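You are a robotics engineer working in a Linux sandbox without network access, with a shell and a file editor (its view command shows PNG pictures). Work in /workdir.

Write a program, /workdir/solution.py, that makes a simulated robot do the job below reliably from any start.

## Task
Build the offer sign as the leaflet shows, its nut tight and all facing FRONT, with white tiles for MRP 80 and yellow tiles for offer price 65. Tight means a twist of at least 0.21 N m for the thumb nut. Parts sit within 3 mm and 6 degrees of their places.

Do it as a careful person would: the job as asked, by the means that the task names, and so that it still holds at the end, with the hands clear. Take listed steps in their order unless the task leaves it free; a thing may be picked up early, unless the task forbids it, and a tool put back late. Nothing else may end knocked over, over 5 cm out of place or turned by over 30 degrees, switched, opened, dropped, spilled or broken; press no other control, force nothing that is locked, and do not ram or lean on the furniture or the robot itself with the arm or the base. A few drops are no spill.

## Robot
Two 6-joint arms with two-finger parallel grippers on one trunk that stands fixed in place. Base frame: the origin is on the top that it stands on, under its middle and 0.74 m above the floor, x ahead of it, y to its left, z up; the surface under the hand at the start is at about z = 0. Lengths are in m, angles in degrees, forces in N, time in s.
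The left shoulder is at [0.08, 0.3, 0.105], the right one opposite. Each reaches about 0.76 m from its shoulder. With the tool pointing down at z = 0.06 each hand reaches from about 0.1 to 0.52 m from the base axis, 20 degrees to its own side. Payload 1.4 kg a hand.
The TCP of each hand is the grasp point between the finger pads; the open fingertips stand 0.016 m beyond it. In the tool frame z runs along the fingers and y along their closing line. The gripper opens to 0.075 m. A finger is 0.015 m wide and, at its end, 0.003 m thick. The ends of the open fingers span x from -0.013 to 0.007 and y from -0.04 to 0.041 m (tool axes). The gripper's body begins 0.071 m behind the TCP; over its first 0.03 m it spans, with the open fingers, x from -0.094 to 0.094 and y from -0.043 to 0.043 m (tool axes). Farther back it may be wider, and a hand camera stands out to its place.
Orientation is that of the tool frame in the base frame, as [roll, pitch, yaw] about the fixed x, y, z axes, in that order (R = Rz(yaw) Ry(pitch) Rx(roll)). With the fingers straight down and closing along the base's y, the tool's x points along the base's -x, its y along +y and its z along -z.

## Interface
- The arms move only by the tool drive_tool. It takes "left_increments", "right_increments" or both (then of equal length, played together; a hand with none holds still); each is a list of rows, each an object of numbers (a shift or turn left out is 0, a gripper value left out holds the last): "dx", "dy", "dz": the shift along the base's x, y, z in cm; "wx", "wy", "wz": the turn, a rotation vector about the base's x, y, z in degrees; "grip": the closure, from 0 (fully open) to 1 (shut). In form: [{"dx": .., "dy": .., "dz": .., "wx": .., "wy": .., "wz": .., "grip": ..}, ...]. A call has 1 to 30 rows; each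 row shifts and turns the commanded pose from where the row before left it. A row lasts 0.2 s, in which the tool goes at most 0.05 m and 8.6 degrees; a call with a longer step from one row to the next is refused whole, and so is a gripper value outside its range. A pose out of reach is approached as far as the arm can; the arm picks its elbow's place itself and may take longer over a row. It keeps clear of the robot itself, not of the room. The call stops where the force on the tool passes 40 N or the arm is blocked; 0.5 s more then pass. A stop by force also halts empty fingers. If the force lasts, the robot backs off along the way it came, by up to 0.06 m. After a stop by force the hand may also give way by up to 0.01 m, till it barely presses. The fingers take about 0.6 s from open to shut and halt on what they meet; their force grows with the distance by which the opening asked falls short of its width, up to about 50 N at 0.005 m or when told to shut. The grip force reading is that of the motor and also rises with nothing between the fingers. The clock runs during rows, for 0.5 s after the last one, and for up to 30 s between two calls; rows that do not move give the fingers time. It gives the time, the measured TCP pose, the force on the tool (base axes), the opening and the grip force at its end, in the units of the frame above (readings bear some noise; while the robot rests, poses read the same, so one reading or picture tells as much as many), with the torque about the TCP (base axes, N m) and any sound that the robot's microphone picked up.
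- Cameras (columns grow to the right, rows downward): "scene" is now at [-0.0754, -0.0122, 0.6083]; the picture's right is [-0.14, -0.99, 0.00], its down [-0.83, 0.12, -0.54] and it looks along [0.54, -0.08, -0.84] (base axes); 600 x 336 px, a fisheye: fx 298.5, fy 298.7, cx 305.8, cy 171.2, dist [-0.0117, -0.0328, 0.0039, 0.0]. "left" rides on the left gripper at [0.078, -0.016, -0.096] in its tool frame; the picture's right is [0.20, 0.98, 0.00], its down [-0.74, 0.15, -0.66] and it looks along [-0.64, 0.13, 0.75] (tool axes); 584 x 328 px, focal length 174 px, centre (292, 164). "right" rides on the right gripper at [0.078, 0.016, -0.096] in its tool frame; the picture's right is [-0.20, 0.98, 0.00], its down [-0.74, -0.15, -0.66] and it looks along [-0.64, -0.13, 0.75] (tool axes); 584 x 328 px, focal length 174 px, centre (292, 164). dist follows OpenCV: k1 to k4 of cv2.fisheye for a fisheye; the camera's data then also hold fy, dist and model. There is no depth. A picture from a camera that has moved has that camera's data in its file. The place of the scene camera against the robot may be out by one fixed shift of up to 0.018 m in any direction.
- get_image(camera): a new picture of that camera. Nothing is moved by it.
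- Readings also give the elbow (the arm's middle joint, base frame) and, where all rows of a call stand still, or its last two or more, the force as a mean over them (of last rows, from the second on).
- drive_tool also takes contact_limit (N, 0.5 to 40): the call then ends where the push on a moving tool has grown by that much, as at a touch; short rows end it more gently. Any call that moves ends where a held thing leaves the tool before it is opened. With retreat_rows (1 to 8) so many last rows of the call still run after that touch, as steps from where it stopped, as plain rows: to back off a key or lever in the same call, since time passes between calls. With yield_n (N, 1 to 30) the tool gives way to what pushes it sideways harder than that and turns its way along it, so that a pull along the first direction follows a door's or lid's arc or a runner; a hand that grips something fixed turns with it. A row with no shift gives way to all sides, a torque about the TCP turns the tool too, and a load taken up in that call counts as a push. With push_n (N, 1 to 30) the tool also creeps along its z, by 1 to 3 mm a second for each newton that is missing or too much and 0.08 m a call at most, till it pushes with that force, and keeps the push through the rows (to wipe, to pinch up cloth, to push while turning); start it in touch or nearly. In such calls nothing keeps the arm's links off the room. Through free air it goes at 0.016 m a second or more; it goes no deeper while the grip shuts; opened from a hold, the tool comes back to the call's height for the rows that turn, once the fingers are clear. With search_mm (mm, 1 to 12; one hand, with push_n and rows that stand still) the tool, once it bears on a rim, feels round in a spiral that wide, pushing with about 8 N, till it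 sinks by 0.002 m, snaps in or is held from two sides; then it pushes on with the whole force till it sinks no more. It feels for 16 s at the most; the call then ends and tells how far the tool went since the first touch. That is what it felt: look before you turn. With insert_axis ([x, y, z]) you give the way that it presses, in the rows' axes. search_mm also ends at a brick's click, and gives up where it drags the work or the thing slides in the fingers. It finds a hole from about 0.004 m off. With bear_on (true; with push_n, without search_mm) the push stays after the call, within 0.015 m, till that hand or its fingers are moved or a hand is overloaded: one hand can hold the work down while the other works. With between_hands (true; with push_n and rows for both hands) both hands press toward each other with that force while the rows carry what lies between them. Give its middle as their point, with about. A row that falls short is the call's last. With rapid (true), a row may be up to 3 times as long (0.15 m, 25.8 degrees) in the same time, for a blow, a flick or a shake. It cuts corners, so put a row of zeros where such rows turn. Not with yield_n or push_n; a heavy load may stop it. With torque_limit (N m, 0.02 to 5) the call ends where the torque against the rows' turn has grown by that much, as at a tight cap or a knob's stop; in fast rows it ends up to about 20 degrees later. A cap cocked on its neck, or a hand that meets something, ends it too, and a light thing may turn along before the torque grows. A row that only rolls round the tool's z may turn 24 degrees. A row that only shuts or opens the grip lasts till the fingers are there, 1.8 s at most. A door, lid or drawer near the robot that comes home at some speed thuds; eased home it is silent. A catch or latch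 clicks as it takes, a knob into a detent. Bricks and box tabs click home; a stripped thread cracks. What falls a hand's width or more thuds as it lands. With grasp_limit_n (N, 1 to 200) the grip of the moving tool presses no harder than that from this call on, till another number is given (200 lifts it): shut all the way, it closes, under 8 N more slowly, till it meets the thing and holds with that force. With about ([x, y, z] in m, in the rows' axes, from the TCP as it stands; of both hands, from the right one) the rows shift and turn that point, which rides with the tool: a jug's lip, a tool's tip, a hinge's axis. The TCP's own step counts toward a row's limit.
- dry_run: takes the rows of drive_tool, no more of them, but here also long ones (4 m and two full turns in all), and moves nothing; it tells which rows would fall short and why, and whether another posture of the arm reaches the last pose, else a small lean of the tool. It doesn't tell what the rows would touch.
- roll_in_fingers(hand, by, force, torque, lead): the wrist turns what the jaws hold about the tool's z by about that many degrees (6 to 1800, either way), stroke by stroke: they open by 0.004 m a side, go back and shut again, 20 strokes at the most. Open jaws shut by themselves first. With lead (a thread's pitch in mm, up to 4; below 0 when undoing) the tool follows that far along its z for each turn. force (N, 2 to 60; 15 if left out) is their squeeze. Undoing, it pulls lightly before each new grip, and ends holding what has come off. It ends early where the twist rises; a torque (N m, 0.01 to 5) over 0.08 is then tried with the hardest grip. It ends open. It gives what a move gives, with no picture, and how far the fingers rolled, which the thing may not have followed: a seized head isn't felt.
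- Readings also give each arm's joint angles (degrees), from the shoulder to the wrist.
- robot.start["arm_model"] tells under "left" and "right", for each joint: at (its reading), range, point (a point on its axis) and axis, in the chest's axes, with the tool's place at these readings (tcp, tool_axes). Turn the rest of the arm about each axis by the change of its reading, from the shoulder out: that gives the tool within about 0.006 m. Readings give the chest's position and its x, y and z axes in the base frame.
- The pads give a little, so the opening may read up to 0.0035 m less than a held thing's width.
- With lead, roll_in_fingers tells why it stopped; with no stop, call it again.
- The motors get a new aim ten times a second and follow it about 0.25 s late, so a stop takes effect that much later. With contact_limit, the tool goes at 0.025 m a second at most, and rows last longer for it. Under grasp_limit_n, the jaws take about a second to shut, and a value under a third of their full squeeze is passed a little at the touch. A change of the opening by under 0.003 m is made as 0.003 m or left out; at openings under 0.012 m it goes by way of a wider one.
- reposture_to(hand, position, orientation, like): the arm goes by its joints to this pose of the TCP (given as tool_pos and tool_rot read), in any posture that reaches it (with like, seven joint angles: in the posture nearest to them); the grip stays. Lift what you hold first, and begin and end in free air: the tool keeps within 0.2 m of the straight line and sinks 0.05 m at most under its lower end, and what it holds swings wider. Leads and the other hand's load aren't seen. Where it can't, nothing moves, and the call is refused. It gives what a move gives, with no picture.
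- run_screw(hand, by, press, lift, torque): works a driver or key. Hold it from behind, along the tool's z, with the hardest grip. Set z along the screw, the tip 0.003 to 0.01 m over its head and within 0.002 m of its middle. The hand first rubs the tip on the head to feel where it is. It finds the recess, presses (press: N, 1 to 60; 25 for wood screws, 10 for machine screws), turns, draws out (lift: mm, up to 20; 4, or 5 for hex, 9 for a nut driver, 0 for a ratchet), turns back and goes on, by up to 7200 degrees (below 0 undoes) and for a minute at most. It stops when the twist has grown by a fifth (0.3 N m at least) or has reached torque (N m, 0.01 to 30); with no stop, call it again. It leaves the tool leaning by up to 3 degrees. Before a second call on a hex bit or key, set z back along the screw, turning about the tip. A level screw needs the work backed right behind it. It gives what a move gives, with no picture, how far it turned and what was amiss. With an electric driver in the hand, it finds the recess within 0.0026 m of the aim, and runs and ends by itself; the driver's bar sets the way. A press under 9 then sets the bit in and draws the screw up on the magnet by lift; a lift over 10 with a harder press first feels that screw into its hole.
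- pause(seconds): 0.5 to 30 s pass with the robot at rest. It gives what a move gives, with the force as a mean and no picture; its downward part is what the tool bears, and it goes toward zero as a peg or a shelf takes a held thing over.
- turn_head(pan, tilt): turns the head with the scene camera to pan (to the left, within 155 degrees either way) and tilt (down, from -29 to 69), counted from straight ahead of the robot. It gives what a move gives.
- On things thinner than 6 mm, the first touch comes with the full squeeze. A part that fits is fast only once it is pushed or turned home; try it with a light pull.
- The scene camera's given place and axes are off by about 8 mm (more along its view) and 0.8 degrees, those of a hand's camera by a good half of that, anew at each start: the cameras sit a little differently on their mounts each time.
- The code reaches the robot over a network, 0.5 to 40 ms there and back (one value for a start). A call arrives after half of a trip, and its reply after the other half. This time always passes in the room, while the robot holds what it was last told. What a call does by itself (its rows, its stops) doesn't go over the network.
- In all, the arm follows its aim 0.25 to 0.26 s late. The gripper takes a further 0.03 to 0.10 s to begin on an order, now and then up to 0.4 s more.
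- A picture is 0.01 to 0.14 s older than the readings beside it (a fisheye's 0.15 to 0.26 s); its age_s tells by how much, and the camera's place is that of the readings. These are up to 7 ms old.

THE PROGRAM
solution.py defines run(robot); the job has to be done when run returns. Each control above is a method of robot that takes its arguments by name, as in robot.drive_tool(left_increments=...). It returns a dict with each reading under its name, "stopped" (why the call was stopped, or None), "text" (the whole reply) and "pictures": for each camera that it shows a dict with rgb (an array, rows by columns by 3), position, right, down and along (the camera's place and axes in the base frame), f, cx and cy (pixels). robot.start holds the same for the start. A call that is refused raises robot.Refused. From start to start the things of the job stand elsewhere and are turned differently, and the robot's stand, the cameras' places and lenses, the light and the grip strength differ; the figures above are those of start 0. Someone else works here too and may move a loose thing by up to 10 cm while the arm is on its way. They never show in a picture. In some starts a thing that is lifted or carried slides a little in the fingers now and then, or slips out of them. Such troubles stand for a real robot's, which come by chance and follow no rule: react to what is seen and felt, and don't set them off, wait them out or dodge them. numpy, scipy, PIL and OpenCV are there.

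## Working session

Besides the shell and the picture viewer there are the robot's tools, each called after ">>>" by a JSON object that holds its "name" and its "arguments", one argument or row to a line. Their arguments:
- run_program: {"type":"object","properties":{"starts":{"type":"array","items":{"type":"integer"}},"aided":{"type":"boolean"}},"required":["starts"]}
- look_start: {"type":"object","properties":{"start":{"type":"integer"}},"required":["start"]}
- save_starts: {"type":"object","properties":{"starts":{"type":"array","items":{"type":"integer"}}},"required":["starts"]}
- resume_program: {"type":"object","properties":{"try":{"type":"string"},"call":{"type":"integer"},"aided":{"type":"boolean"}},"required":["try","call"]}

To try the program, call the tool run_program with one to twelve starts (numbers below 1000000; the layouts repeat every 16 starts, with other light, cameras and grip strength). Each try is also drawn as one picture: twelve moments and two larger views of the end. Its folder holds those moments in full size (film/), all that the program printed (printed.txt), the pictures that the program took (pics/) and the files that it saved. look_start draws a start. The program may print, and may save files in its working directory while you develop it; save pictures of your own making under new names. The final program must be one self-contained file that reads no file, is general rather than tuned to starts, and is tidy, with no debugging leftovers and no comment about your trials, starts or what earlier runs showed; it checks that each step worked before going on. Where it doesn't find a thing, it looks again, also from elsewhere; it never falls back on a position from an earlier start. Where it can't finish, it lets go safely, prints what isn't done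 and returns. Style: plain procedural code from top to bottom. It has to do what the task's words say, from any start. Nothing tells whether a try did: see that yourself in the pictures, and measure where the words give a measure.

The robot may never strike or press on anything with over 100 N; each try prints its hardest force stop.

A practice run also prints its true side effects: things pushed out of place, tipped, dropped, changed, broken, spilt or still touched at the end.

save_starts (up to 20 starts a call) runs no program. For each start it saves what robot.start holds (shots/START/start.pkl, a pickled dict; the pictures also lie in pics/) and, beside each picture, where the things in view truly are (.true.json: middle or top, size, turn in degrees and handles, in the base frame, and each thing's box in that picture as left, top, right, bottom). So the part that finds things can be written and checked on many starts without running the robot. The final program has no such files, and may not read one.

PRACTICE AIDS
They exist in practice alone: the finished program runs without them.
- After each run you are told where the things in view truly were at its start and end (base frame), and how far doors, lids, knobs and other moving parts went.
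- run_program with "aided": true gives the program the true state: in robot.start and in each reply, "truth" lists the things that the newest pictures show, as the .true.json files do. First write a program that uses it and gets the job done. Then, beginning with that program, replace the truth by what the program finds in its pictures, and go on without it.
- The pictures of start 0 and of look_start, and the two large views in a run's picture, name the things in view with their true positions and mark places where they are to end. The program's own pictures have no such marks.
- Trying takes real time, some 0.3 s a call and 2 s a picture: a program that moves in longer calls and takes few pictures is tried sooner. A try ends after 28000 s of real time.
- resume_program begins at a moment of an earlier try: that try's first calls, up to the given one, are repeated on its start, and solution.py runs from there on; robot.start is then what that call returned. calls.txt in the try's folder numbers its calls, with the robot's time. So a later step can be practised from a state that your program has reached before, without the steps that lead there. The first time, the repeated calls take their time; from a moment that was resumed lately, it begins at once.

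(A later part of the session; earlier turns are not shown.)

View /workdir/v/a.png

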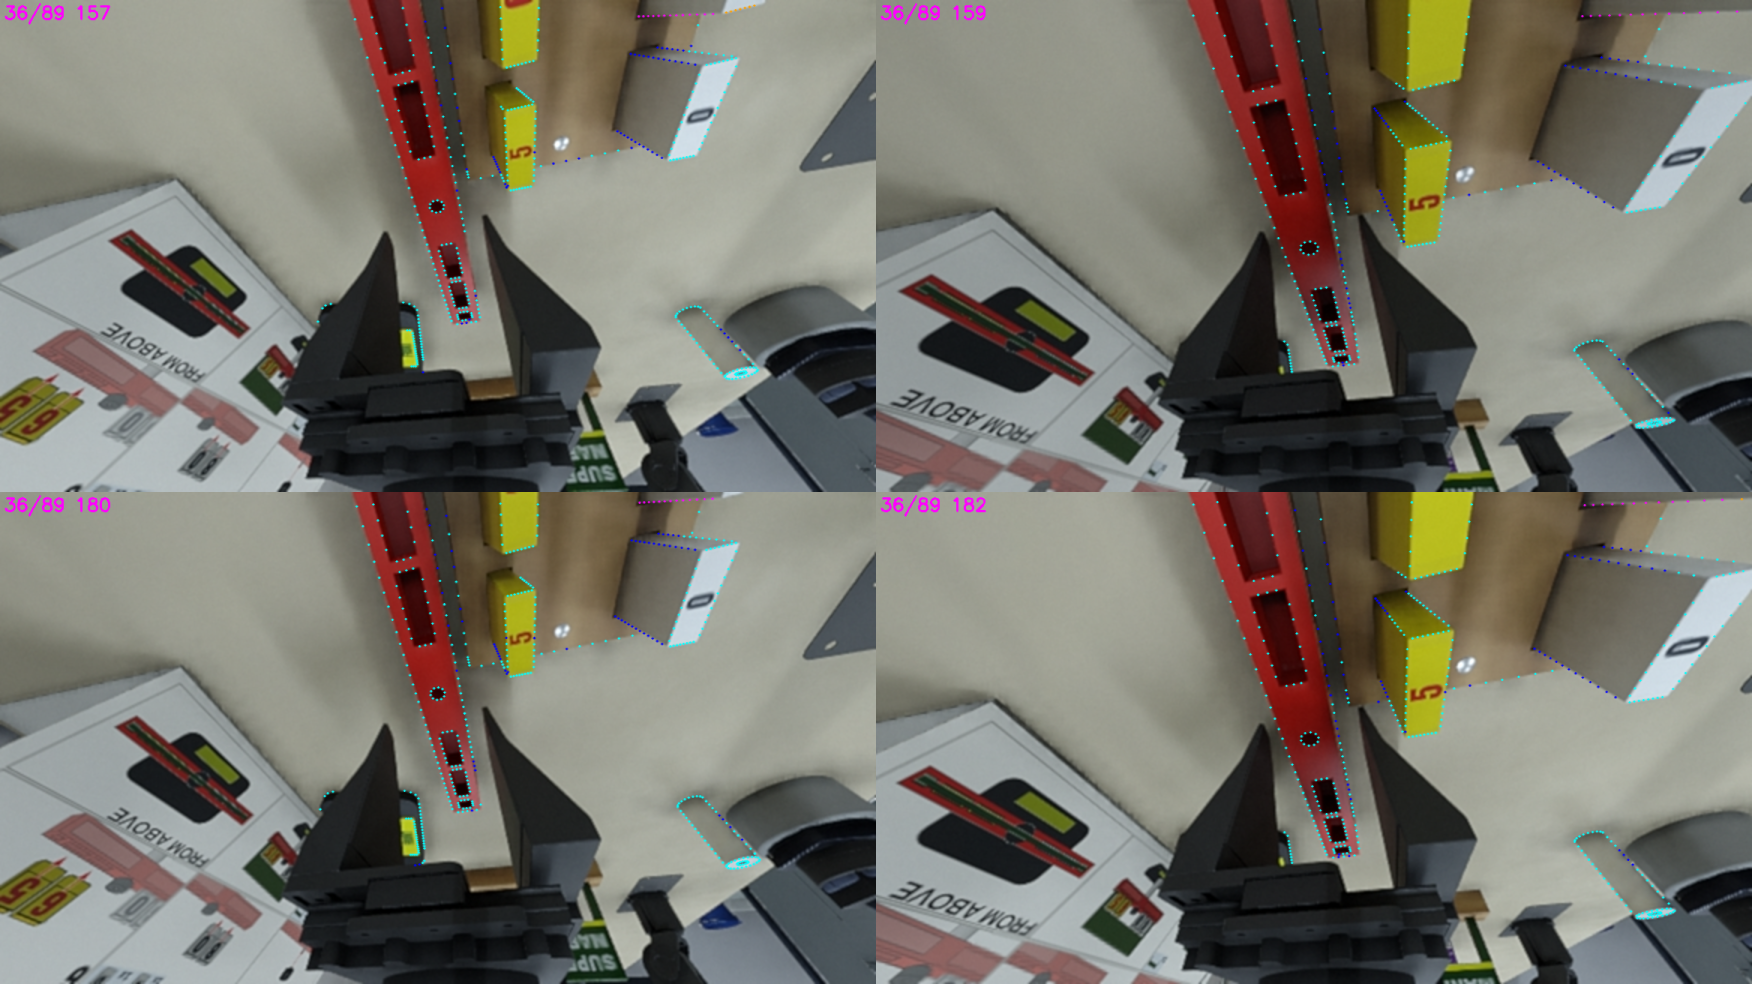

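```bash
cd /workdir && cat src/m_site.py
```

```text
from l_hold import *
# ---------------------------------------------------------------- where to build
# The arms reach over the rod only in a narrow ring, and only with the rail pointing roughly their way.

STROKE = 75 * DEG  # the nut is turned from this far to one side to as far to the other
FINGERTIP_RISE = 0.006  # over the nut's underside, while it is turned
NEAR_YAW = 4 * DEG


def level_path(start, end):
    move, angle = (end - start)[:2, 3], wrap(yaw_of(end) - yaw_of(start))
    t = np.linspace(0, 1, int(max(np.linalg.norm(move) / 0.02, abs(angle) / (10 * DEG))) + 2)
    return shift(t * move[0], t * move[1], 0) @ start @ turn(2, t * angle)


def turned_like(pose, other):
    return shift(*np.moveaxis(pose[..., :3, 3], -1, 0)) @ turn(2, yaw_of(other))


def in_the_way(s, path, berth=0.012):
    skins = {name: skin_of(s, name) for name in LOOSE[1:] if parent_of(s, name) == "table"}
    return [name for name, points in skins.items()
            if depth_in(MODELS["foot"].solids[:1], apply(inverse(path), points * [1, 1, 0] + 0.01 * Z)).max() > -berth]


def keeps_clear(s, path):
    """Whether the foot, along this path, keeps off all that isn't to be moved."""
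    room = clearance(s, obstacles(s, HANDS, PARTS[:2] + list(ROUND)), apply(path, PART_SKINS["foot"][::2]), table=False).min(-1)
    return room.min() > min(0.012, room[0] - 0.002)


def as_built(s, site, steps):
    """A copy of the estimate with the foot at the site and the steps done."""
    things = {name: SimpleNamespace(**vars(thing)) for name, thing in s.things.items()}
    things["foot"].pose = site
    for name, parent, seat in steps:
        things[name].parent, things[name].pose = parent, seat
    return SimpleNamespace(**{**vars(s), "things": things})


def screwing_hand(site):
    return min(HANDS, key=lambda hand: np.linalg.norm((site - BASE[hand])[:2, 3]))


def screwing_poses(nut, angles):
    """Tool poses round the nut, at these angles from the arm's own plane."""
    outward = (nut - BASE[screwing_hand(nut)])[:2, 3]
    return shift(*nut[:3, 3] + (FINGERTIP_RISE + 0.016) * Z) @ turn(2, np.arctan2(outward[1], outward[0]) + angles) @ DOWN


def screwing_margin(s, site):
    hand, strokes = screwing_hand(site), screwing_poses(raised(site, THREAD_START), np.linspace(-STROKE, STROKE, 7))
    margin = joint_margin(motor_angles(s, hand, strokes)).min()
    if margin <= 0:
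        return margin
    q = within_reach(s, hand, raised(strokes, np.array([[0], [0.04]])))
    return min(margin, arm_room(s, hand, q, HOLDS["nut"].opening, obstacles(s, HANDS, LOOSE)).min() / 0.015 - 0.4)


def carry_cost(carry):
    return 4 * (1 - carry.margin) ** 2 + 0.2 * (carry.margin - carry.worth) if carry else np.inf


def building_cost(s, site, steps, blocking, budget):
    """What speaks against building at the site: tight margins and extra moves; infinite beyond the budget."""
    t, total = as_built(s, site, steps), 0.0
    for name, parent, seat in reversed(steps):
        goal, cost = station(t, parent, seat), np.inf
        least = max(1 - np.sqrt(max(budget - total, 0) / 4), 0.1)
        if name not in blocking:
            t.things[name] = s.things[name]
            cost = carry_cost(best_carry(t, name, station_of(t, name), goal, least))
        if name in LOOSE and cost > 0.8:
            cost = min(cost, carry_cost(best_carry(t, name, goal, goal, least)) + 0.6 * (name not in blocking))
        total += cost
        if total == np.inf:
            break
        if name in blocking:
            del t.things[name]
    return total


def choose_site(s, steps):
    """The pose of the foot at which the whole sign is built with least trouble."""
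    start, count = pose_of(s, "foot"), 1200
    former = start if s.site is None else s.site
    bases = np.array([BASE[hand] for hand in HANDS])[s.random.integers(2, size=count)]
    sites = bases @ turn(2, s.random.uniform(-1.9, 1.9, count)) @ shift(s.random.uniform(0.18, 0.3, count), 0, -bases[:, 2, 3])
    sites = np.concatenate([[start, former, turned_like(former, start)], turned_like(sites[:250], start),
                            sites[250:] @ turn(2, s.random.uniform(-np.pi, np.pi, count - 250))])
    sign = as_built(s, np.eye(4), steps)
    points = np.vstack([apply(pose_of(sign, name), PART_SKINS[name][::3]) for name in ("foot", "rail", "header")])
    rooms, options = clearance(s, obstacles(s, [], LOOSE), apply(sites, points), table=False).min(-1), []
    for k in np.flatnonzero(rooms > np.r_[0.005, 0.012, 0.012, np.full(count, 0.018)]):
        path, margin = level_path(start, sites[k]), screwing_margin(s, sites[k])
        if margin > 0 and keeps_clear(s, path):
            angle = abs(wrap(yaw_of(sites[k]) - yaw_of(start)))
            blocking = in_the_way(s, path, 0.012 + 0.015 * (angle > DEG)) if k else []
            effort = (0.4 + 2 * np.linalg.norm((sites[k] - start)[:2, 3])) * (k > 0) + (0.4 + 0.5 * angle) * (angle > DEG)
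            options.append((effort + 0.6 * len(blocking) + 3 * (1 - margin) ** 2, k, blocking))
    best, best_cost = None, 14.0
    for effort, k, blocking in sorted(options):
        cost = effort + building_cost(s, sites[k], steps, blocking, best_cost - effort - 1) if effort + 1.3 < best_cost else np.inf
        if cost < best_cost:
            best, best_cost = sites[k], cost
            note("site", k, best, effort, cost, blocking)
    if best is None:
        raise Setback("there is no place to build the sign")
    return best


# ---------------------------------------------------------------- moving the foot
# It is too heavy to carry. It is slid by its rod, and turned by a push near one end of a long edge.

FOOT_LIFT = 13.5  # newtons of the foot's weight that the hand takes while it slides
STIFFNESS = np.array([80, 80, 80, 10, 10, 10])  # of the joints, N m a radian
PUSH_X, PIVOT_X, EDGE_Y = 0.053, 0.07, 0.0546  # pushed at PUSH_X, the foot turns about a point on the other side
PUSH_GAP = 0.008


def push_table(end, edge):
    """Poses of the shut fingers just off that end of that long edge of the foot."""
    finger, holds, dislikes = FINGER_SKIN + [0, 0.002, 0], [], []
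    points = np.vstack([finger, finger * [1, -1, 1], HAND_SKINS["left"], HAND_SKINS["right"]])
    for yaw in np.arange(24) * 15 * DEG:
        for lean in np.array([-24, -12, 0, 12, 24]) * DEG:
            hold = turn(2, yaw) @ turn(1, lean) @ DOWN
            hand = apply(hold, points)
            hand, hold = hand + (0.004 - hand[:, 2].min()) * Z, raised(hold, 0.004 - hand[:, 2].min())
            first = hand[np.argmin(edge * hand[:, 1] + 10 * np.maximum(hand[:, 2] - FOOT_TOP, 0))]
            move = np.array([end * PUSH_X, edge * (EDGE_Y + PUSH_GAP), first[2]]) - first
            if np.linalg.norm((hand + move)[:, :2], axis=1).min() > 0.03:
                holds.append([shift(*move) @ hold])
                dislikes.append(0.5 * abs(lean))
    return SimpleNamespace(width=0.004, opening=0.004, holds=np.array(holds), dislike=np.array(dislikes),
                           hover=np.full(len(holds), 0.05))


PUSH_HOLDS = {(end, edge): push_table(end, edge) for end in (-1, 1) for edge in (-1, 1)}


def force_lead(hand, q, force):
    """By how much the joints' command has to lead them for the tool to exert the force."""
    return force @ forward(hand, q)[:3, :3] @ joint_twists(hand, q)[:3] / STIFFNESS


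def pressing_aim(s, hand, pose, force):
    arm, q = s.arms[hand], motor_angles(s, hand, pose)
    if np.isnan(q).any():
        raise Setback("a pose is out of reach")
    lead = arm.sticks.mean(0) + np.diff(arm.sticks, axis=0)[0] / 2 * np.clip((q - arm.q) / (0.5 * DEG), -1, 1)
    return q + lead + force_lead(hand, q, force)


def ease_off(s, hand):
    arm = s.arms[hand]
    drive(s, hand, [arm.aim + share * (arm.q + arm.sticks.mean(0) - arm.aim) for share in (0.25, 0.5, 0.75)], pace=0.25)


def best_drag(s, name, kind, path, force=np.zeros(3)):
    """The hand and the hold with most margin all along the path; None if there is none.

    The force, in the part's frame, is what the hand will have to exert.
    """
    bodies, options = obstacles(s, HANDS, [name] + riders_of(s, name)), []
    for hand in HANDS:
        q = motor_angles(s, hand, path[:, None] @ kind.holds[:, 0])
        margins = joint_margin(q).min(0)
        dislike = kind.dislike + np.nan_to_num(np.abs(q[..., 4:]) @ [0.3, 0.06]).max(0)
        dislike = dislike + np.linalg.norm((path - BASE[hand])[:, :2, 3], axis=1).max() * 2
        rows = np.argsort(dislike - margins)[:30]
        rooms = [clear_margin(s, hand, name, station(s, "table", pose), kind, (rows, 0), bodies)
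                 for pose in path[[0, len(path) // 2, -1]]]
        for row, margin in zip(rows, np.minimum(margins[rows], np.min(rooms, 0))):
            lead = force_lead(hand, q[-1, row], path[-1, :3, :3] @ force)
            if margin > 0.3 and joint_room(q[-1, row] + lead) > 0:
                worth = margin - dislike[row] - 1.5 * np.abs(lead).max() + s.random.uniform(0, 0.1)
                options.append(SimpleNamespace(worth=worth, hand=hand, kind=kind, path=path, force=force,
                                               hold=kind.holds[row, 0], hover=kind.hover[row]))
    return max(options, key=lambda drag: drag.worth, default=None)


def take_for_drag(s, name, goal):
    """Grips a part that is to be moved level toward the goal; gives the hand and how far this one hold will do."""
    path = level_path(pose_of(s, name), goal)
    while (drag := best_drag(s, name, DRAG_HOLDS[name], path)) is None:
        if len(path) < 4:
            raise Setback(f"no hand can shift the {name}")
        path = path[:len(path) * 2 // 3]
    note("SLIDE", drag.hand, drag.hold @ DOWN, path[-1])
    approach(s, name, drag.hand, drag.hold, drag.hover, drag.kind.opening)
    grasp(s, name, drag.hand)
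    hand_over(s, name, drag.hand)
    return drag.hand, path[-1]


def let_go_of_foot(s):
    pose = on_table(pose_of(s, "foot"))
    let_go(s, "foot", "table", pose, table_spread("foot", pose, 4, 8))


def slide_foot(s, goal):
    """Takes most of the foot's weight by its rod and slides it toward the goal."""
    hand, end = take_for_drag(s, "foot", goal)
    hold, lag, path = relative(s, hand, "foot")[0], np.zeros(3), level_path(pose_of(s, "foot"), end)
    drive(s, hand, [pressing_aim(s, hand, path[0] @ hold, share * FOOT_LIFT * Z) for share in (0.3, 0.6, 0.8, 1)], pace=0.25)
    for k in [*range(1, len(path) - 1), -1, -1, -1, -1]:
        drive(s, hand, [pressing_aim(s, hand, shift(*lag) @ path[k] @ hold, FOOT_LIFT * Z)], pace=0.25)
        lag += 0.5 * (path[k] - pose_of(s, "foot"))[:3, 3] * [1, 1, 0]
        note("slid", hand, s, k, inverse(path[k]) @ pose_of(s, "foot"), lag * 1e3)
        if np.linalg.norm(lag) > 0.03 or k < 0 and not differs(pose_of(s, "foot"), end, 0.004, 2 * DEG):
            break
    ease_off(s, hand)
    let_go_of_foot(s)
    look(s, hand)
    note("foot", "foot", s, inverse(end) @ pose_of(s, "foot"))


def best_push(s, angle):
    """The push that turns the foot by the angle, or part of it, with least in its way; None if there is none."""
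    start, options = pose_of(s, "foot"), []
    for step in {np.clip(angle, -most, most) for most in (40 * DEG, 22 * DEG)}:
        for edge in (-1, 1):
            end = -edge * int(np.sign(angle))
            pivot = shift(-end * PIVOT_X, 0, 0)
            path = start @ pivot @ turn(2, np.linspace(0, step, 9)) @ inverse(pivot)
            if keeps_clear(s, path):
                blocking = in_the_way(s, path, 0.02)
                t = SimpleNamespace(**{**vars(s), "things": {k: v for k, v in s.things.items() if k not in blocking}})
                push = best_drag(t, "foot", PUSH_HOLDS[end, edge], path, -12.0 * edge * Y)
                if push is not None:
                    push.worth += 3 * abs(step) - 2 * len(blocking) - 10 * np.linalg.norm((path[-1] - s.site)[:2, 3])
                    options.append((push, blocking))
    return max(options, key=lambda option: option[0].worth, default=(None, []))


def push_foot(s, push):
    """Leads the shut fingers along the arc of the pushed edge, pressing harder till the foot follows."""
    hand, inward, force = push.hand, push.force / np.linalg.norm(push.force), 0.0
    note("PUSH", hand, push.hold @ DOWN, inverse(push.path[0]) @ push.path[-1])
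    approach(s, "foot", hand, push.hold, push.hover, push.kind.opening)
    path = pose_of(s, "foot") @ inverse(push.path[0]) @ push.path
    tools, done = path @ shift(*(PUSH_GAP + 0.002) * inward) @ push.hold, 0
    stride = np.linalg.norm((tools[1] - tools[0])[:3, 3])
    for _ in range(25):
        k = min(done + int(0.008 / stride) + 1, len(path) - 1)
        normal = path[k, :3, :3] @ inward
        try:
            drive(s, hand, [pressing_aim(s, hand, tools[k], force * normal)], pace=0.25, rest=2)
        except Setback:
            break
        behind = (tools - pose_of(s, hand))[:, :3, 3] @ normal
        done, force = np.abs(behind).argmin(), force + min(200 * behind[k], 2.5)
        note("pushed", hand, s, k, done, force, (tools[k] - pose_of(s, hand))[:3, 3] * 1e3)
        if behind[-1] < 0.0015 or force > 20:
            break
    ease_off(s, hand)
    enter(s, "foot", "table", path[done], table_spread("foot", path[done], 8, 6))
    line_to(s, hand, raised(shift(*-0.008 * normal) @ pose_of(s, hand), 0.004), pace=0.5)
    line_to(s, hand, raised(pose_of(s, hand), 0.05), pace=0.6, rest=2)
    look(s, hand)
    note("foot", "foot", s, inverse(path[-1]) @ pose_of(s, "foot"))


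def turning_spot(s):
    """The spot near the site with most room all round for turning the foot."""
    spots = shift(*np.mgrid[0.2:0.36:0.02, -0.26:0.27:0.02].reshape(2, -1), 0)
    circle = apply(turn(2, np.arange(24) * 15 * DEG), [0.15, 0, 0.01])
    room = clearance(s, obstacles(s, HANDS, LOOSE), apply(spots, circle), table=False).min(-1)
    return spots[np.argmax(room - 0.03 * np.linalg.norm((spots - s.site)[:, :2, 3], axis=1))]


def clear_path(s, steps, blocking, path):
    """Sets the blocking parts aside, off this path of the foot and off its way on to the site."""
    yard = [("yard", pose, [cylinder(0.09, 0, 0.02)]) for pose in [*path, *level_path(path[-1], s.site)]]
    for k, (name, parent, seat) in enumerate(steps):
        if name in blocking:
            later = as_built(s, s.site, steps[:k])
            set_aside(s, name, later, station(later, parent, seat), yard)
            locate(s, *LOOSE)


def place_foot(s, steps):
    """Chooses where to build and brings the foot there, a push or a slide at a time."""
    s.site = choose_site(s, steps)
    for _ in range(20):
        if foot_is_placed(s):
            return
        foot = pose_of(s, "foot")
        angle = wrap(yaw_of(s.site) - yaw_of(foot))
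        push, blocking = best_push(s, angle) if abs(angle) > NEAR_YAW else (None, [])
        path = level_path(foot, turned_like(turning_spot(s) if abs(angle) > NEAR_YAW else s.site, foot))
        if push is None and not (differs(foot, path[-1], 0.008, 1) and keeps_clear(s, path)):
            break
        if push is None:
            blocking = in_the_way(s, path)
        if blocking:
            clear_path(s, steps, blocking, push.path if push else path)
        elif push:
            push_foot(s, push)
        else:
            slide_foot(s, path[-1])
        locate(s, *LOOSE)
        if not blocking and not differs(pose_of(s, "foot"), s.site, 1, 3 * NEAR_YAW):
            s.site = choose_site(s, steps)
    raise Setback("the foot stays short of its place")


def foot_is_placed(s):
    return s.site is not None and not differs(pose_of(s, "foot"), s.site, 0.008, NEAR_YAW)
```

```bash
cd /workdir && cat src/n_build.py
```

```text
from m_site import *
# ---------------------------------------------------------------- fitting a part into its seat

LINED_UP = {"rail": spread_of(0.35, 0.35, 1.2, 1.2, 1.2, 0.6), "header": spread_of(0.4, 0.4, 1.2, 1.2, 0.4, 0.15),
            "column": spread_of(0.35, 0.35, 1.2, 1.2, 1.2, 20), "nut": spread_of(0.35, 0.35, 1.2, 1.2, 1.2, 20),
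            "white": spread_of(0.4, 0.4, 1.2, 1.2, 1.2, 1), "yellow": spread_of(0.4, 0.4, 1.2, 1.2, 1.2, 1)}
SLIDES = ((0.3, 0.3), (2, 3), (6, 10), (15, 25))  # of a part in the fingers: millimetres and degrees


def tips_of(name):
    """The points of a part that have to enter."""
    return np.outer((-LEG_X, LEG_X) if name == "header" else (0,), X)


def heights_over(s, name, pose):
    return apply(inverse(pose) @ pose_of(s, name), tips_of(name))[:, 2]


def shoulder_way(s, name):
    """Twist of a held part, in its own frame, and the rise of its tips, for a turn of the shoulder."""
    thing = s.things[name]
    way = adjoint(inverse(thing.pose)) @ joint_twists(thing.parent, s.arms[thing.parent].q)[:, 1]
    return way, way[2] + np.cross(way[3:], tips_of(name))[:, 2]


def post_observer(s, name, mouth, depth, shunned):
    """Brings the other hand's camera to where it sees the part and its seat across the holding hand's view.

    Lines of sight near the shunned ones count for little. Gives the cameras to work with.
    """
    hand = parent_of(s, name)
    along = sight_of(s, hand, mouth)
    points = skin_of(s, name)
    spots = np.vstack([points[::len(points) // 12 + 1], apply(mouth, np.repeat(tips_of(name), 6, 0))])
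    coming = [(label, raised(pose, height), solids) for label, pose, solids in hand_bodies(s, hand)
              for height in (0.05, -depth / 2, -depth - 0.015)]

    def across(sight):
        fresh = np.prod([ramp(sight @ old, 1.05, 0.3) for old in shunned[-2:]], axis=0)
        return fresh * np.linalg.norm(np.cross(sight, along), axis=1) * from_aside(sight) * ramp(-sight[:, 2], 0, 0.45)

    if go_to_view(s, [OTHER[hand]], spots, across, coming) is None:
        return [hand]
    shunned.append(sight_of(s, OTHER[hand], mouth))
    return [hand, OTHER[hand]]


def sight_of(s, hand, pose):
    line = (pose - pose_of(s, hand + " camera"))[:3, 3]
    return line / np.linalg.norm(line)


def see_in_hand(s, name, parent, cameras, wanted, slides):
    """Looks how a held part lies to its seat; gives the number of cameras that show it well.

    Till that is the number wanted, more and more slide in the fingers is allowed for.
    """
    for distance, angle in slides:
        allow_for_slide(s, name, distance, angle)
        fits = [look(s, camera).fits for camera in cameras]
        count = sum(fits_well(fit[name]) for fit in fits)
        if count >= wanted:
            break
    seats = [fit[parent] for fit in fits if fit[parent] is not None]
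    if seats and max(fit.share for fit in seats) < 0.3:
        raise Setback(f"the {parent} isn't where it was")
    return count


def line_up(s, name, parent, mouth, cameras, wanted):
    """Sets the part just over the mouth, where a dip of the shoulder alone takes it in; tells whether it shows there."""
    def goal():
        way, rises = shoulder_way(s, name)
        return pose_of(s, parent) @ mouth @ from_twist(0.003 * way / rises.max())

    thing = s.things[name]
    move_part(s, name, raised(goal(), 0.002), pace=0.5, rest=2)
    for attempt in range(5):
        if settle(s, thing.parent, goal(), thing.pose, LINED_UP[thing.kind]) > 9:
            raise Setback(f"something keeps the {name} from its seat")
        if attempt == 4 or not wanted:
            break
        wanted = see_in_hand(s, name, parent, cameras, wanted, SLIDES[:3])
        off = to_twist(inverse(goal()) @ pose_of(s, name))
        note("lined", name, off, s)
        if attempt and (np.abs(off) < 1.3 * LINED_UP[thing.kind]).all():
            break
    return wanted > 0


def dip(s, name, mouth, depth):
    """Lowers a part by the shoulder alone: while the other joints stick, it keeps its line.

    Where the shoulder stays short, it is pressed on by a few newtons more.
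    """
    hand, levers = parent_of(s, name), -shoulder_way(s, name)[1]
    arm, sink, shoulder = s.arms[hand], ((heights_over(s, name, mouth) + depth) / levers).max(), np.eye(6)[1]
    goal, lead = arm.q[1] + sink, shoulder * (sink + arm.sticks[1, 1] - arm.sticks[:, 1].mean())
    drive(s, hand, [arm.q + arm.sticks.mean(0) + share * lead for share in (0.4, 0.6, 0.8, 1)], rest=3)
    for _ in range(3):
        if goal - arm.q[1] < 0.2 * sink:
            adjust_sticks(arm, np.outer((0, 0.5), shoulder * (arm.aim - arm.q - arm.sticks[1])))
            break
        drive(s, hand, [arm.aim + shoulder * min(goal - arm.q[1], 1.5 * levers.mean() / STIFFNESS[1])], rest=3)
    note("dip", hand, inverse(mouth) @ pose_of(s, name), s)


def lower(s, name, mouth, depth):
    """Lets a part that has entered down till it is on its seat or catches."""
    while heights_over(s, name, mouth).max() > -depth + 0.0015:
        height = heights_over(s, name, mouth).mean()
        aim = max(height - (0.009 if height > -0.02 else 0.025), -depth - 0.003)
        move_part(s, name, raised(mouth, aim), pace=0.3, rest=3)
        note("lower", parent_of(s, name), aim * 1e3, inverse(mouth) @ pose_of(s, name), s)
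        if height - heights_over(s, name, mouth).mean() < max(0.3 * (height - aim), MM):
            return


def confirm(s, name, cameras):
    """Makes sure that a part shows where it has been put; if it doesn't, it counts as lost."""
    if any([fits_well(look(s, camera).fits[name]) for camera in cameras]):
        return
    for weigh in (from_aside, from_above):
        if fits_well(inspect(s, skin_of(s, name), weigh).fits[name]):
            return
    forget(s, name)
    raise Setback(f"the {name} isn't where it was put")


def insert(s, name, parent, seat):
    """Takes a held part into its seat and lets go of it. Where it catches on the way, it is lined up there anew."""
    def mouth():
        return pose_of(s, parent) @ raised(seat, depth)

    hand, depth, ledge, shunned, shows = parent_of(s, name), RIMS[parent] - seat[2, 3], 0.0, [], False
    park(s, OTHER[hand])
    carry_to(s, name, raised(mouth(), 0.018))
    see_in_hand(s, name, parent, [hand], 1, SLIDES[1:3])
    for attempt in range(6):
        if attempt % 3 == 0 or not shows:
            cameras = post_observer(s, name, mouth(), depth, shunned)
            count = see_in_hand(s, name, parent, cameras, 1, SLIDES[1:])
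        if attempt == 0 and (name == "header" or count < len(cameras) and name != "nut"):
            cameras = post_observer(s, name, mouth(), depth, shunned)
            count = see_in_hand(s, name, parent, cameras, 1, SLIDES[1:])
        shows = line_up(s, name, parent, raised(seat, depth + ledge), cameras, max(count, 1))
        checkpoint(s, f"{name[-3:].strip()}{attempt}".replace(" ", ""))
        if shows or attempt > 1:
            dip(s, name, raised(mouth(), ledge), min(0.0042 if name == "header" else 0.0055, depth + ledge))
            allow_for_slide(s, name, 1.5, 1.5)
            look(s, cameras[-1])
        if heights_over(s, name, mouth()).max() < ledge - 0.002:
            lower(s, name, mouth(), depth)
        heights = heights_over(s, name, mouth())
        if heights.max() < -depth + (0.015 if name == "column" else 0.003):
            break
        note("NOT IN", name, heights * 1e3)
        ledge = heights.max() if heights.max() < -0.008 and attempt % 3 < 2 else 0.0
        move_part(s, name, raised(pose_of(s, name), ledge + 0.007 - heights.min()), pace=0.3)
    else:
        raise Setback(f"the {name} doesn't go in")
    let_go(s, name, parent, seat, spread_of(0.5, 0.5, 2, 2.5 if parent == "rail" else 1, 0.7, 1.5 * (name not in ROUND)))
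    loosen(s, "foot", spread_of(0.5, 0.5, 0, 0, 0, 0.4))
    confirm(s, name, cameras[::-1])
    note("placed", name, inverse(seat) @ s.things[name].pose, s)


def is_seated(s, name, parent, seat):
    """The rail's turn about the rod is left to be set when the nut is on."""
    if parent_of(s, name) != parent:
        return False
    off = to_twist(inverse(seat) @ s.things[name].pose)
    return (np.abs(off) < spread_of(2.5, 2.5, 2.2, 2.2 if name == "header" else 5, 3, 3 if parent == "rail" else 360)).all()


def clear_the_way(s, steps):
    """Gets the foot, and the parts of the next two steps, to where they can be worked with."""
    if parent_of(s, "rail") != "foot" and not foot_is_placed(s):
        locate(s, *LOOSE)
        if not s.rail_checked:
            check_rail_front(s)
            park(s, *HANDS)
        place_foot(s, steps)
    for k, (name, parent, seat) in enumerate(steps[:2]):
        if parent_of(s, name) == "table" and name in LOOSE:
            if name == "rail" and not s.rail_checked:
                check_rail_front(s)
            later = as_built(s, pose_of(s, "foot"), steps[:k])
            if needs_detour(later, name, station(later, parent, seat)):
                set_aside(s, name, later, station(later, parent, seat))
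                locate(s, name)


def mount(s, steps):
    """Does the first of the steps: fetches the part and seats it. After a setback a loose part is taken anew."""
    name, parent, seat = steps[0]
    for held in (held_by(s, hand) for hand in HANDS):
        if held in LOOSE:
            put_down(s, held)
    if parent_of(s, name) not in HANDS:
        locate(s, "foot", name)
        if is_seated(s, name, parent, seat):
            return
        clear_the_way(s, steps)
        ends = station_of(s, name), station(s, parent, seat)
        carry = best_carry(s, name, *ends) or best_carry(s, name, *ends, -0.3)
        if carry is None:
            raise Setback(f"no hand can take the {name} to its seat")
        pick(s, name, carry)
    insert(s, name, parent, seat)
    if not is_seated(s, name, parent, seat):
        raise Setback(f"the {name} doesn't sit right")


# ---------------------------------------------------------------- the nut

NUT_PITCH = 0.00125
SNUG, TIGHT = 0.22, 0.52  # readings of the twist; about 0.1 N m of them is the wrist's own friction
SQUARE = 1.2 * DEG  # the most by which the rail may be turned against the foot


def fingertip_height(s, hand):
    tips = FINGER_TIP + [0, s.arms[hand].width / 2, 0]
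    return apply(pose_of(s, hand), np.vstack([tips, tips * [1, -1, 1]]))[:, 2].min()


def reach_for_nut(s):
    """Brings the open fingers round the nut on the rod; gives the hand, and the sag that it has to allow for."""
    nut = pose_of(s, "nut")
    approach(s, "nut", screwing_hand(nut), inverse(nut) @ screwing_poses(nut, STROKE), 0.04, HOLDS["nut"].opening)
    return SimpleNamespace(hand=screwing_hand(nut), sag=0.0)


def turn_nut(s, grip, angles, force, limit):
    """One stroke through the angles, with the fingertips clear of the rail, or till the twist has reached the limit.

    Gives the twist. Fingers that roll off the nut show that it is snug.
    """
    def way(start, end):
        steps = np.linspace(start, end, int(abs(end - start) / (6 * DEG)) + 2)[1:]
        return within_reach(s, hand, screwing_poses(raised(pose_of(s, "nut"), grip.sag), steps))

    hand, nut = grip.hand, s.things["nut"]
    follow_freely(s, hand, way(-s.arms[hand].q[5], angles[0]))
    for _ in range(3):
        low = pose_of(s, "nut")[2, 3] + FINGERTIP_RISE - fingertip_height(s, hand)
        grip.sag = np.clip(grip.sag + 0.7 * low, -0.003, 0.006)
        if abs(low) < 0.0015:
            break
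        follow(s, hand, way(angles[0], angles[0]), rest=2)
    grasp(s, "nut", hand, force)
    for start, end in zip(angles, angles[1:]):
        try:
            follow(s, hand, way(start, end), rest=2)
        except Setback:
            if s.arms[hand].width > 0.029:
                raise
        twist = abs(s.reading[hand + "_ft_torque"][2]) if s.arms[hand].width > 0.029 else SNUG
        if twist >= limit or s.arms[hand].width <= 0.029:
            break
    note("stroke", hand, end / DEG, twist, s, (fingertip_height(s, hand) - pose_of(s, "nut")[2, 3]) * 1e3, grip.sag * 1e3)
    nut.pose[2, 3] = max(nut.pose[2, 3] + NUT_PITCH * (end - angles[0]) / (2 * np.pi), NUT_SEAT)
    relax(s, hand)
    set_opening(s, hand, 0.046)
    return twist


def find_rail_turn(s):
    """Seeks the rail at all angles to which the nut may have dragged it, and enters it there."""
    park(s, *HANDS)
    pic, yaws = look(s, "scene"), yaw_of(s.things["rail"].pose) + np.arange(-130, 46) * DEG
    points = apply(turn(2, yaws), face_points(np.linspace(-0.13, 0.13, 27), 0, NUT_SEAT - 0.004))
    red = sample(pic.maps[..., RED], project(pic, apply(relative(s, "foot", pic.camera)[0], points))).mean(1)
    yaw = yaws[ndimage.uniform_filter1d(red, 15).argmax()]
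    enter(s, "rail", "foot", shift(0, 0, RAIL_SEAT) @ turn(2, yaw), spread_of(0.5, 0.5, 0.3, 0.3, 0.3, 3))
    note("rail turn", yaw / DEG, red.max())
    if not fits_well(fit_picture(s, pic, ["rail"])["rail"]):
        raise Setback("the rail can't be made out on the rod")


def leave_nut(s, grip):
    """Draws the hand up, and looks how high the nut sits and how the rail is turned."""
    enter(s, "nut", "foot", s.things["nut"].pose, spread_of(0.2, 0.2, 2, 0.3, 0.3, 0))
    loosen(s, "foot", spread_of(1, 1, 0, 0, 0, 1.5))
    loosen(s, "rail", spread_of(0, 0, 0, 0, 0, 2))
    line_to(s, grip.hand, raised(pose_of(s, grip.hand), 0.035), pace=0.6, rest=2)
    if in_doubt("rail", look(s, grip.hand).fits["rail"]):
        find_rail_turn(s)
    inspect(s, skin_of(s, "nut"), from_aside)
    note("nut", "nut", s.things["nut"].pose, s.things["rail"].pose, s)


def rail_is_square(s):
    return abs(yaw_of(s.things["rail"].pose)) < SQUARE


def square_rail(s):
    """Turns the rail about the rod to face the foot's front, having slackened the nut."""
    if s.things["nut"].pose[2, 3] < NUT_SEAT + 0.002:
        grip, s.nut_snug = reach_for_nut(s), False
        turn_nut(s, grip, np.array([-STROKE, STROKE]), 200, np.inf)
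        leave_nut(s, grip)
    for _ in range(5):
        if rail_is_square(s):
            return
        hand, end = take_for_drag(s, "rail", pose_of(s, "rail") @ turn(2, -yaw_of(s.things["rail"].pose)))
        hold = relative(s, hand, "rail")[0]
        follow(s, hand, within_reach(s, hand, level_path(pose_of(s, "rail"), end)[1:] @ hold), pace=0.3, rest=2)
        settle(s, hand, end, inverse(hold), spread_of(1, 1, 2, 2, 2, 0.4))
        let_go_of_rail(s)
        look(s, hand)
        note("squared", "rail", s.things["rail"].pose, s)
    raise Setback("the rail doesn't get square")


def let_go_of_rail(s):
    yaw = yaw_of(relative(s, "rail", "foot")[0])
    let_go(s, "rail", "foot", shift(0, 0, RAIL_SEAT) @ turn(2, yaw), spread_of(0.5, 0.5, 0.3, 0.3, 0.3, 3))


def tighten_nut(s):
    """Runs the nut down in a light grip, then draws it tight in the hardest one."""
    if not rail_is_square(s):
        square_rail(s)
    grip = reach_for_nut(s)
    for _ in range(22):
        s.nut_snug = s.nut_snug or turn_nut(s, grip, np.linspace(STROKE, -STROKE, 4), 20, SNUG) >= SNUG
    tight = any(turn_nut(s, grip, np.arange(40, -41, -4) * DEG, 200, TIGHT) >= TIGHT for _ in range(3))
    leave_nut(s, grip)
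    if not tight or s.things["nut"].pose[2, 3] > NUT_SEAT + 0.002:
        s.nut_snug = False
        raise Setback("the nut isn't tight on the rail")
    if not rail_is_square(s):
        raise Setback("the rail has turned with the nut")


# ---------------------------------------------------------------- the job


def recover(s):
    """Frees both hands from whatever they are at; a carried part stays in the fingers."""
    for hand, arm in s.arms.items():
        if held_by(s, hand) == "foot":
            let_go_of_foot(s)
        if held_by(s, hand) == "rail" and parent_of(s, "nut") == "foot":
            let_go_of_rail(s)
        if not held_by(s, hand) and arm.width < 0.033:
            set_opening(s, hand, arm.width + 0.02)
        for _ in range(5):
            cramped = arm_room(s, hand, arm.q, arm.width, obstacles(s, HANDS), load_of(s, hand)) < 0.008
            if cramped and pose_of(s, hand)[2, 3] < 0.27:
                line_to(s, hand, raised(pose_of(s, hand), 0.03), pace=0.4)


def persist(s, action, *arguments):
    """Does an action, and after a setback of any kind does it again."""
    for attempt in range(8):
        try:
            if attempt:
                recover(s)
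            return action(s, *arguments)
        except Exception as setback:
            print(f"Setback: {setback}")
            note("SETBACK", setback, "" if isinstance(setback, Setback) else __import__("traceback").format_exc())
    raise Setback("the setbacks don't end")


def check_sign(s, steps):
    """Looks at the finished sign, and seats anew whatever has shifted in the rail."""
    for name, _, _ in steps[3:]:
        loosen(s, name, spread_of(0.3, 0.3, 1, 1, 0.3, 0.3))
    loosen(s, "rail", spread_of(0, 0, 0, 0, 0, 1))
    loosen(s, "foot", spread_of(1, 1, 0, 0, 0, 1))
    across = pose_of(s, "rail")[:3, 1]
    pic = inspect(s, np.vstack([skin_of(s, name)[::15] for name, _, _ in steps]), lambda sight: np.abs(sight @ across))
    note("final", *[inverse(seat) @ s.things[name].pose for name, _, seat in steps[1:]])
    if not fits_well(pic.fits["rail"]) or not fits_well(pic.fits["header"]):
        raise Setback("the sign can't be made out")
    if abs(yaw_of(s.things["rail"].pose)) > 4 * SQUARE:
        raise Setback("the rail has turned")
    for step in steps[3:]:
        if not is_seated(s, *step):
            mount(s, [step])


def clear_hands(s):
    recover(s)
    for hand in HANDS:
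        if held_by(s, hand):
            put_down(s, held_by(s, hand))
    park(s, *HANDS)


def build(s):
    persist(s, rouse)
    persist(s, survey)
    tiles = persist(s, read_tiles, PRICES)
    steps = [("column", "foot", shift(0, 0, FOOT_TOP)), ("rail", "foot", shift(0, 0, RAIL_SEAT)),
             ("nut", "foot", shift(0, 0, THREAD_START))]
    steps += [(name, "rail", shift(x, 0, SLOT_FLOOR)) for name, x in zip(tiles, SLOT_X)]
    steps += [("header", "rail", shift(0, 0, SLOT_FLOOR))]
    for k, job in enumerate(JOBS):
        checkpoint(s, f"step{k}")
        persist(s, mount, steps[k:])
        if job == "nut":
            persist(s, tighten_nut)
        s.jobs.remove(job)
    persist(s, check_sign, steps)


def run(robot):
    s = dev_state(robot)
    try:
        build(s)
        print("The sign is built.")
    except Setback:
        print("Not done:", ", ".join(s.jobs) or "the last check of the sign")
    with suppress(Setback):
        persist(s, clear_hands)
```

```bash
cd /workdir && cat src/c_parts.py; cat dev/util.py dev/ed.py
```

```text
from b_arm import *
# ---------------------------------------------------------------- parts
# Each part stands on z = 0 of its own frame and faces -y. A row of edges holds a point, its
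# tangent, the normals of the faces to its left and right, and their materials.

RED, YELLOW, GREEN, WOOD, DARK, PALE, GREY, METAL, HOLE = range(9)
FOOT_TOP, ROD_TOP = 0.016, 0.136
COLUMN_HEIGHT, RAIL_HEIGHT, NUT_HEIGHT, TILE_HEIGHT, HEADER_HEIGHT = 0.07, 0.034, 0.016, 0.062, 0.13
SLOT_X, LEG_X = (-0.094, -0.052, 0.052, 0.094), 0.126
RACK_TOP, STAND_TOP, SLOT_FLOOR = 0.022, 0.028, 0.018
RAIL_SEAT = FOOT_TOP + COLUMN_HEIGHT
NUT_SEAT = RAIL_SEAT + RAIL_HEIGHT
THREAD_START = 0.127  # where the nut comes to rest on the rod before it is turned
LYING = shift(-COLUMN_HEIGHT / 2, 0, 0.013) @ turn(1, np.pi / 2)  # the column on its side, along x
TILES = [f"tile {k}" for k in range(6)]
PRICES = [("white", "8"), ("white", "0"), ("yellow", "6"), ("yellow", "5")]
JOBS = ["column", "rail", "nut"] + [f"{colour} {digit}" for colour, digit in PRICES] + ["header"]
# What stands in each holder: name, kind and place.
RIDERS = {"stand": [("header", "header", (0, 0, 0.006))],
          "rack": [(name, ("white", "yellow")[k // 3], (0.05 * (k % 3 - 1), 0.07 * (k // 3 - 0.5), 0.006))
                   for k, name in enumerate(TILES)]}


def line(start, end, left, right, materials, count):
    start, end = np.array(start, float), np.array(end, float)
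    tangent = (end - start) / np.linalg.norm(end - start)
    return [np.r_[start + (end - start) * t, tangent, left, right, materials]
            for t in np.linspace(0, 1, count + 2)[1:-1]]


def rectangle(x, y, width, depth):
    return np.array([[-1, -1], [1, -1], [1, 1], [-1, 1]]) * [width / 2, depth / 2] + [x, y]


def outline(corners, z, normal, materials, counts, printed=False):
    edges = []
    for k, (a, b) in enumerate(zip(corners, np.roll(corners, -1, 0))):
        side = normal if printed else np.cross(np.r_[b - a, 0] / np.linalg.norm(b - a), normal)
        edges += line(np.r_[a, z], np.r_[b, z], normal, side, materials, counts[k % 2])
    return edges


def block(x, width, depth, low, high, material, counts, top=True, bottom=True):
    corners, both = rectangle(x, 0, width, depth), (material, material)
    edges = outline(corners, high, Z, both, counts) if top else []
    edges += outline(corners[::-1], low, -Z, both, counts) if bottom else []
    for corner, left, right in zip(corners, (-X, -Y, X, Y), (-Y, X, Y, -X)):
        edges += line(np.r_[corner, low], np.r_[corner, high], left, right, both, counts[2])
    return edges


def ring(centre, radius, normal, outward, materials, count, start=0.0, sweep=2 * np.pi):
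    spokes = [np.array([np.cos(a), np.sin(a), 0]) for a in start + (np.arange(count) + 0.5) / count * sweep]
    return [np.r_[centre + radius * u, np.cross(normal, outward * u), normal, outward * u, materials] for u in spokes]


def solid(corners):
    """Convex body round the corners: inside, planes[:, :3] @ p + planes[:, 3] is negative for each plane."""
    return SimpleNamespace(corners=np.array(corners), planes=np.unique(ConvexHull(corners).equations.round(6), axis=0))


def prism(corners, low, high):
    return solid([[x, y, z] for x, y in corners for z in (low, high)])


def box(x, width, depth, low, high):
    return prism(rectangle(x, 0, width, depth), low, high)


def cylinder(radius, low, high):
    return prism(apply(turn(2, np.arange(16) * np.pi / 8), radius * X)[:, :2], low, high)


def model(edges, solids=(), rods=(), creases=True):
    """Rods are upright cylinders on the part's axis: radius, bottom, top, material, samples."""
    solids = list(solids) + [cylinder(*rod[:3]) for rod in rods]
    return SimpleNamespace(edges=np.array(edges), solids=solids, rods=rods, creases=creases)


def foot_model():
    x, y, radius, dark = 0.0614, 0.0364, 0.0182, (DARK, DARK)
    edges = outline(rectangle(0, -0.038, 0.09, 0.02), FOOT_TOP, Z, (YELLOW, DARK), (14, 6), printed=True)
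    for normal, z in ((Z, 0.0155), (-Z, 0.0026)):
        for k, corner in enumerate(((x, y), (-x, y), (-x, -y), (x, -y))):
            edges += ring(np.r_[corner, z], radius, normal, 1, dark, 4, k * np.pi / 2, np.pi / 2)
        for out, half, far, count in ((X, y, x, 10), (-X, y, x, 10), (Y, x, y, 16), (-Y, x, y, 16)):
            along, middle = np.cross(normal, out) * half, out * (far + radius) + z * Z
            edges += line(middle - along, middle + along, normal, out, dark, count)
    plate = prism(np.vstack([rectangle(0, 0, 0.134, 0.109), rectangle(0, 0, 0.159, 0.084)]), 0.003, 0.0155)
    return model(edges, [plate], [(0.004, FOOT_TOP, ROD_TOP, METAL, 16)], creases=False)


def rail_model():
    edges = block(0, 0.276, 0.028, 0, RAIL_HEIGHT, RED, (40, 5, 5))
    for x in SLOT_X:
        edges += outline(rectangle(x, 0, 0.0376, 0.0136)[::-1], RAIL_HEIGHT, Z, (RED, HOLE), (6, 3))
    for x in (-LEG_X, LEG_X):
        edges += outline(rectangle(x, 0, 0.0136, 0.0136)[::-1], RAIL_HEIGHT, Z, (RED, HOLE), (3, 3))
    edges += ring(RAIL_HEIGHT * Z, 0.0047, Z, -1, (RED, HOLE), 10)
    return model(edges, [box(0, 0.276, 0.028, 0, RAIL_HEIGHT)])


def header_model():
    low, stripe = 0.0708, 0.0765
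    edges = block(0, 0.264, 0.008, stripe, HEADER_HEIGHT, GREEN, (40, 2, 9), bottom=False)
    for side in (-1, 1):
        face, along = side * 0.004 * Y, side * X
        edges += line(face - 0.13 * along + stripe * Z, face + 0.13 * along + stripe * Z,
                      side * Y, side * Y, (YELLOW, GREEN), 30)
        edges += line(face + 0.118 * along + low * Z, face - 0.118 * along + low * Z,
                      side * Y, -Z, (YELLOW, GREEN), 30)
        edges += block(side * LEG_X, 0.012, 0.012, 0.0008, low, GREEN, (3, 3, 14), top=False)
    legs = [box(side * LEG_X, 0.012, 0.012, 0, low) for side in (-1, 1)]
    return model(edges, [box(0, 0.264, 0.008, low, HEADER_HEIGHT)] + legs)


def column_model():
    top = COLUMN_HEIGHT * Z
    edges = ring(top, 0.013, Z, 1, (GREY, METAL), 24) + ring(top, 0.0045, Z, -1, (GREY, HOLE), 14)
    edges += ring(0 * Z, 0.013, -Z, 1, (METAL, METAL), 20)
    return model(edges, rods=[(0.013, 0, COLUMN_HEIGHT, METAL, 14)])


def nut_model():
    top = NUT_HEIGHT * Z
    edges = ring(top, 0.0157, Z, 1, (DARK, DARK), 24) + ring(top, 0.0041, Z, -1, (DARK, HOLE), 10)
    edges += ring(0.004 * Z, 0.0157, -Z, 1, (DARK, DARK), 24)
    return model(edges, rods=[(0.0157, 0.004, NUT_HEIGHT, DARK, 3)])


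def block_model(width, depth, height, material, counts, chamfer=0.0):
    return model(block(0, width, depth, chamfer, height, material, counts), [box(0, width, depth, 0, height)])


MODELS = {
    "foot": foot_model(), "rail": rail_model(), "header": header_model(),
    "column": column_model(), "nut": nut_model(),
    "white": block_model(0.036, 0.012, TILE_HEIGHT, PALE, (12, 8, 16), 0.003),
    "yellow": block_model(0.036, 0.012, TILE_HEIGHT, YELLOW, (12, 8, 16), 0.003),
    "rack": block_model(0.165, 0.115, RACK_TOP, WOOD, (20, 14, 4)),
    "stand": block_model(0.3, 0.04, STAND_TOP, WOOD, (30, 6, 4)),
}



def filled_rack():
    tiles = [(MODELS[kind], place) for _, kind, place in RIDERS["rack"]]
    return model(np.vstack([MODELS["rack"].edges] + [tile.edges + np.r_[place, np.zeros(11)] for tile, place in tiles]),
                 MODELS["rack"].solids + [solid(tile.solids[0].corners + place) for tile, place in tiles])


def filled_stand():
    """The header may lean either way, so it only counts for what it may hide."""
    legs = [box(side * LEG_X, 0.016, 0.02, STAND_TOP, 0.08) for side in (-1, 1)]
    return model(MODELS["stand"].edges, MODELS["stand"].solids + legs + [box(0, 0.27, 0.024, 0.072, 0.14)])


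AS_FOUND = {**MODELS, "rack": filled_rack(), "stand": filled_stand()}
import sys,pickle,time,glob,re,os
from mont import mont
_src=[re.sub(r'^from (?:[a-z]_\w+) import \*\n','',open(f).read(),flags=re.M) for f in sorted(glob.glob('/workdir/src/[a-z]_*.py'))+['/workdir/dev/hook.py']]
for _f,_t in zip(sorted(glob.glob('/workdir/src/[a-z]_*.py'))+['/workdir/dev/hook.py'],_src): exec(compile(('\n' if 'a_math' not in _f and 'hook' not in _f else '')+_t,_f,'exec'))
def overlay(pic,fits,scale=2):
    im=cv2.resize(pic.rgb.astype(np.uint8),None,fx=scale,fy=scale,interpolation=cv2.INTER_CUBIC)
    for n,f in fits.items():
        if f is None: continue
        ok=fits_well(f)
        for p,g in zip(f.edges.pixel,f.found):
            p=(p+0.5)*scale-0.5
            cv2.circle(im,(int(p[0]*16),int(p[1]*16)),max(16,scale*5),((0,255,255) if g else (0,0,255)) if ok else ((255,160,0) if g else (255,0,255)),-1,cv2.LINE_AA,4)
    return im
def folder(run):
    run=str(run); a,_,b=run.partition('/')
    return sorted(glob.glob(f'/workdir/runs/{int(a):03d}_start{b or "*"}'))[0]
def load(run):
    f=open(folder(run)+'/log.pkl','rb'); L=[]
    while True:
        try: L.append(pickle.load(f))
        except (EOFError,pickle.UnpicklingError): return L
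def picture(item):
    (c,p),=item['reply']['pictures'].items(); return c,{**p,'rgb':cv2.imdecode(p['rgb'],1)}
def state(item): return thaw(item['state'])
def ck(run,label): return thaw(pickle.load(open(folder(run)+f'/ck_{label}.pkl','rb'))[0])
def sub(f,a,b,n=1):
    f='/workdir/src/'+f.replace('.py','')+'.py' if '/' not in f else f
    t=open(f).read(); assert a in t,(f,a); open(f,'w').write(t.replace(a,b) if n==0 else t.replace(a,b,n))
def func(f,name,new):
    import re
    f='/workdir/src/'+f.replace('.py','')+'.py' if '/' not in f else f
    t=open(f).read(); m=re.search(r'^def '+name+r'\(.*?(?=\n\n\n|\n*\Z)',t,flags=re.M|re.S); assert m,name
    open(f,'w').write(t[:m.start()]+new.strip('\n')+t[m.end():])
```

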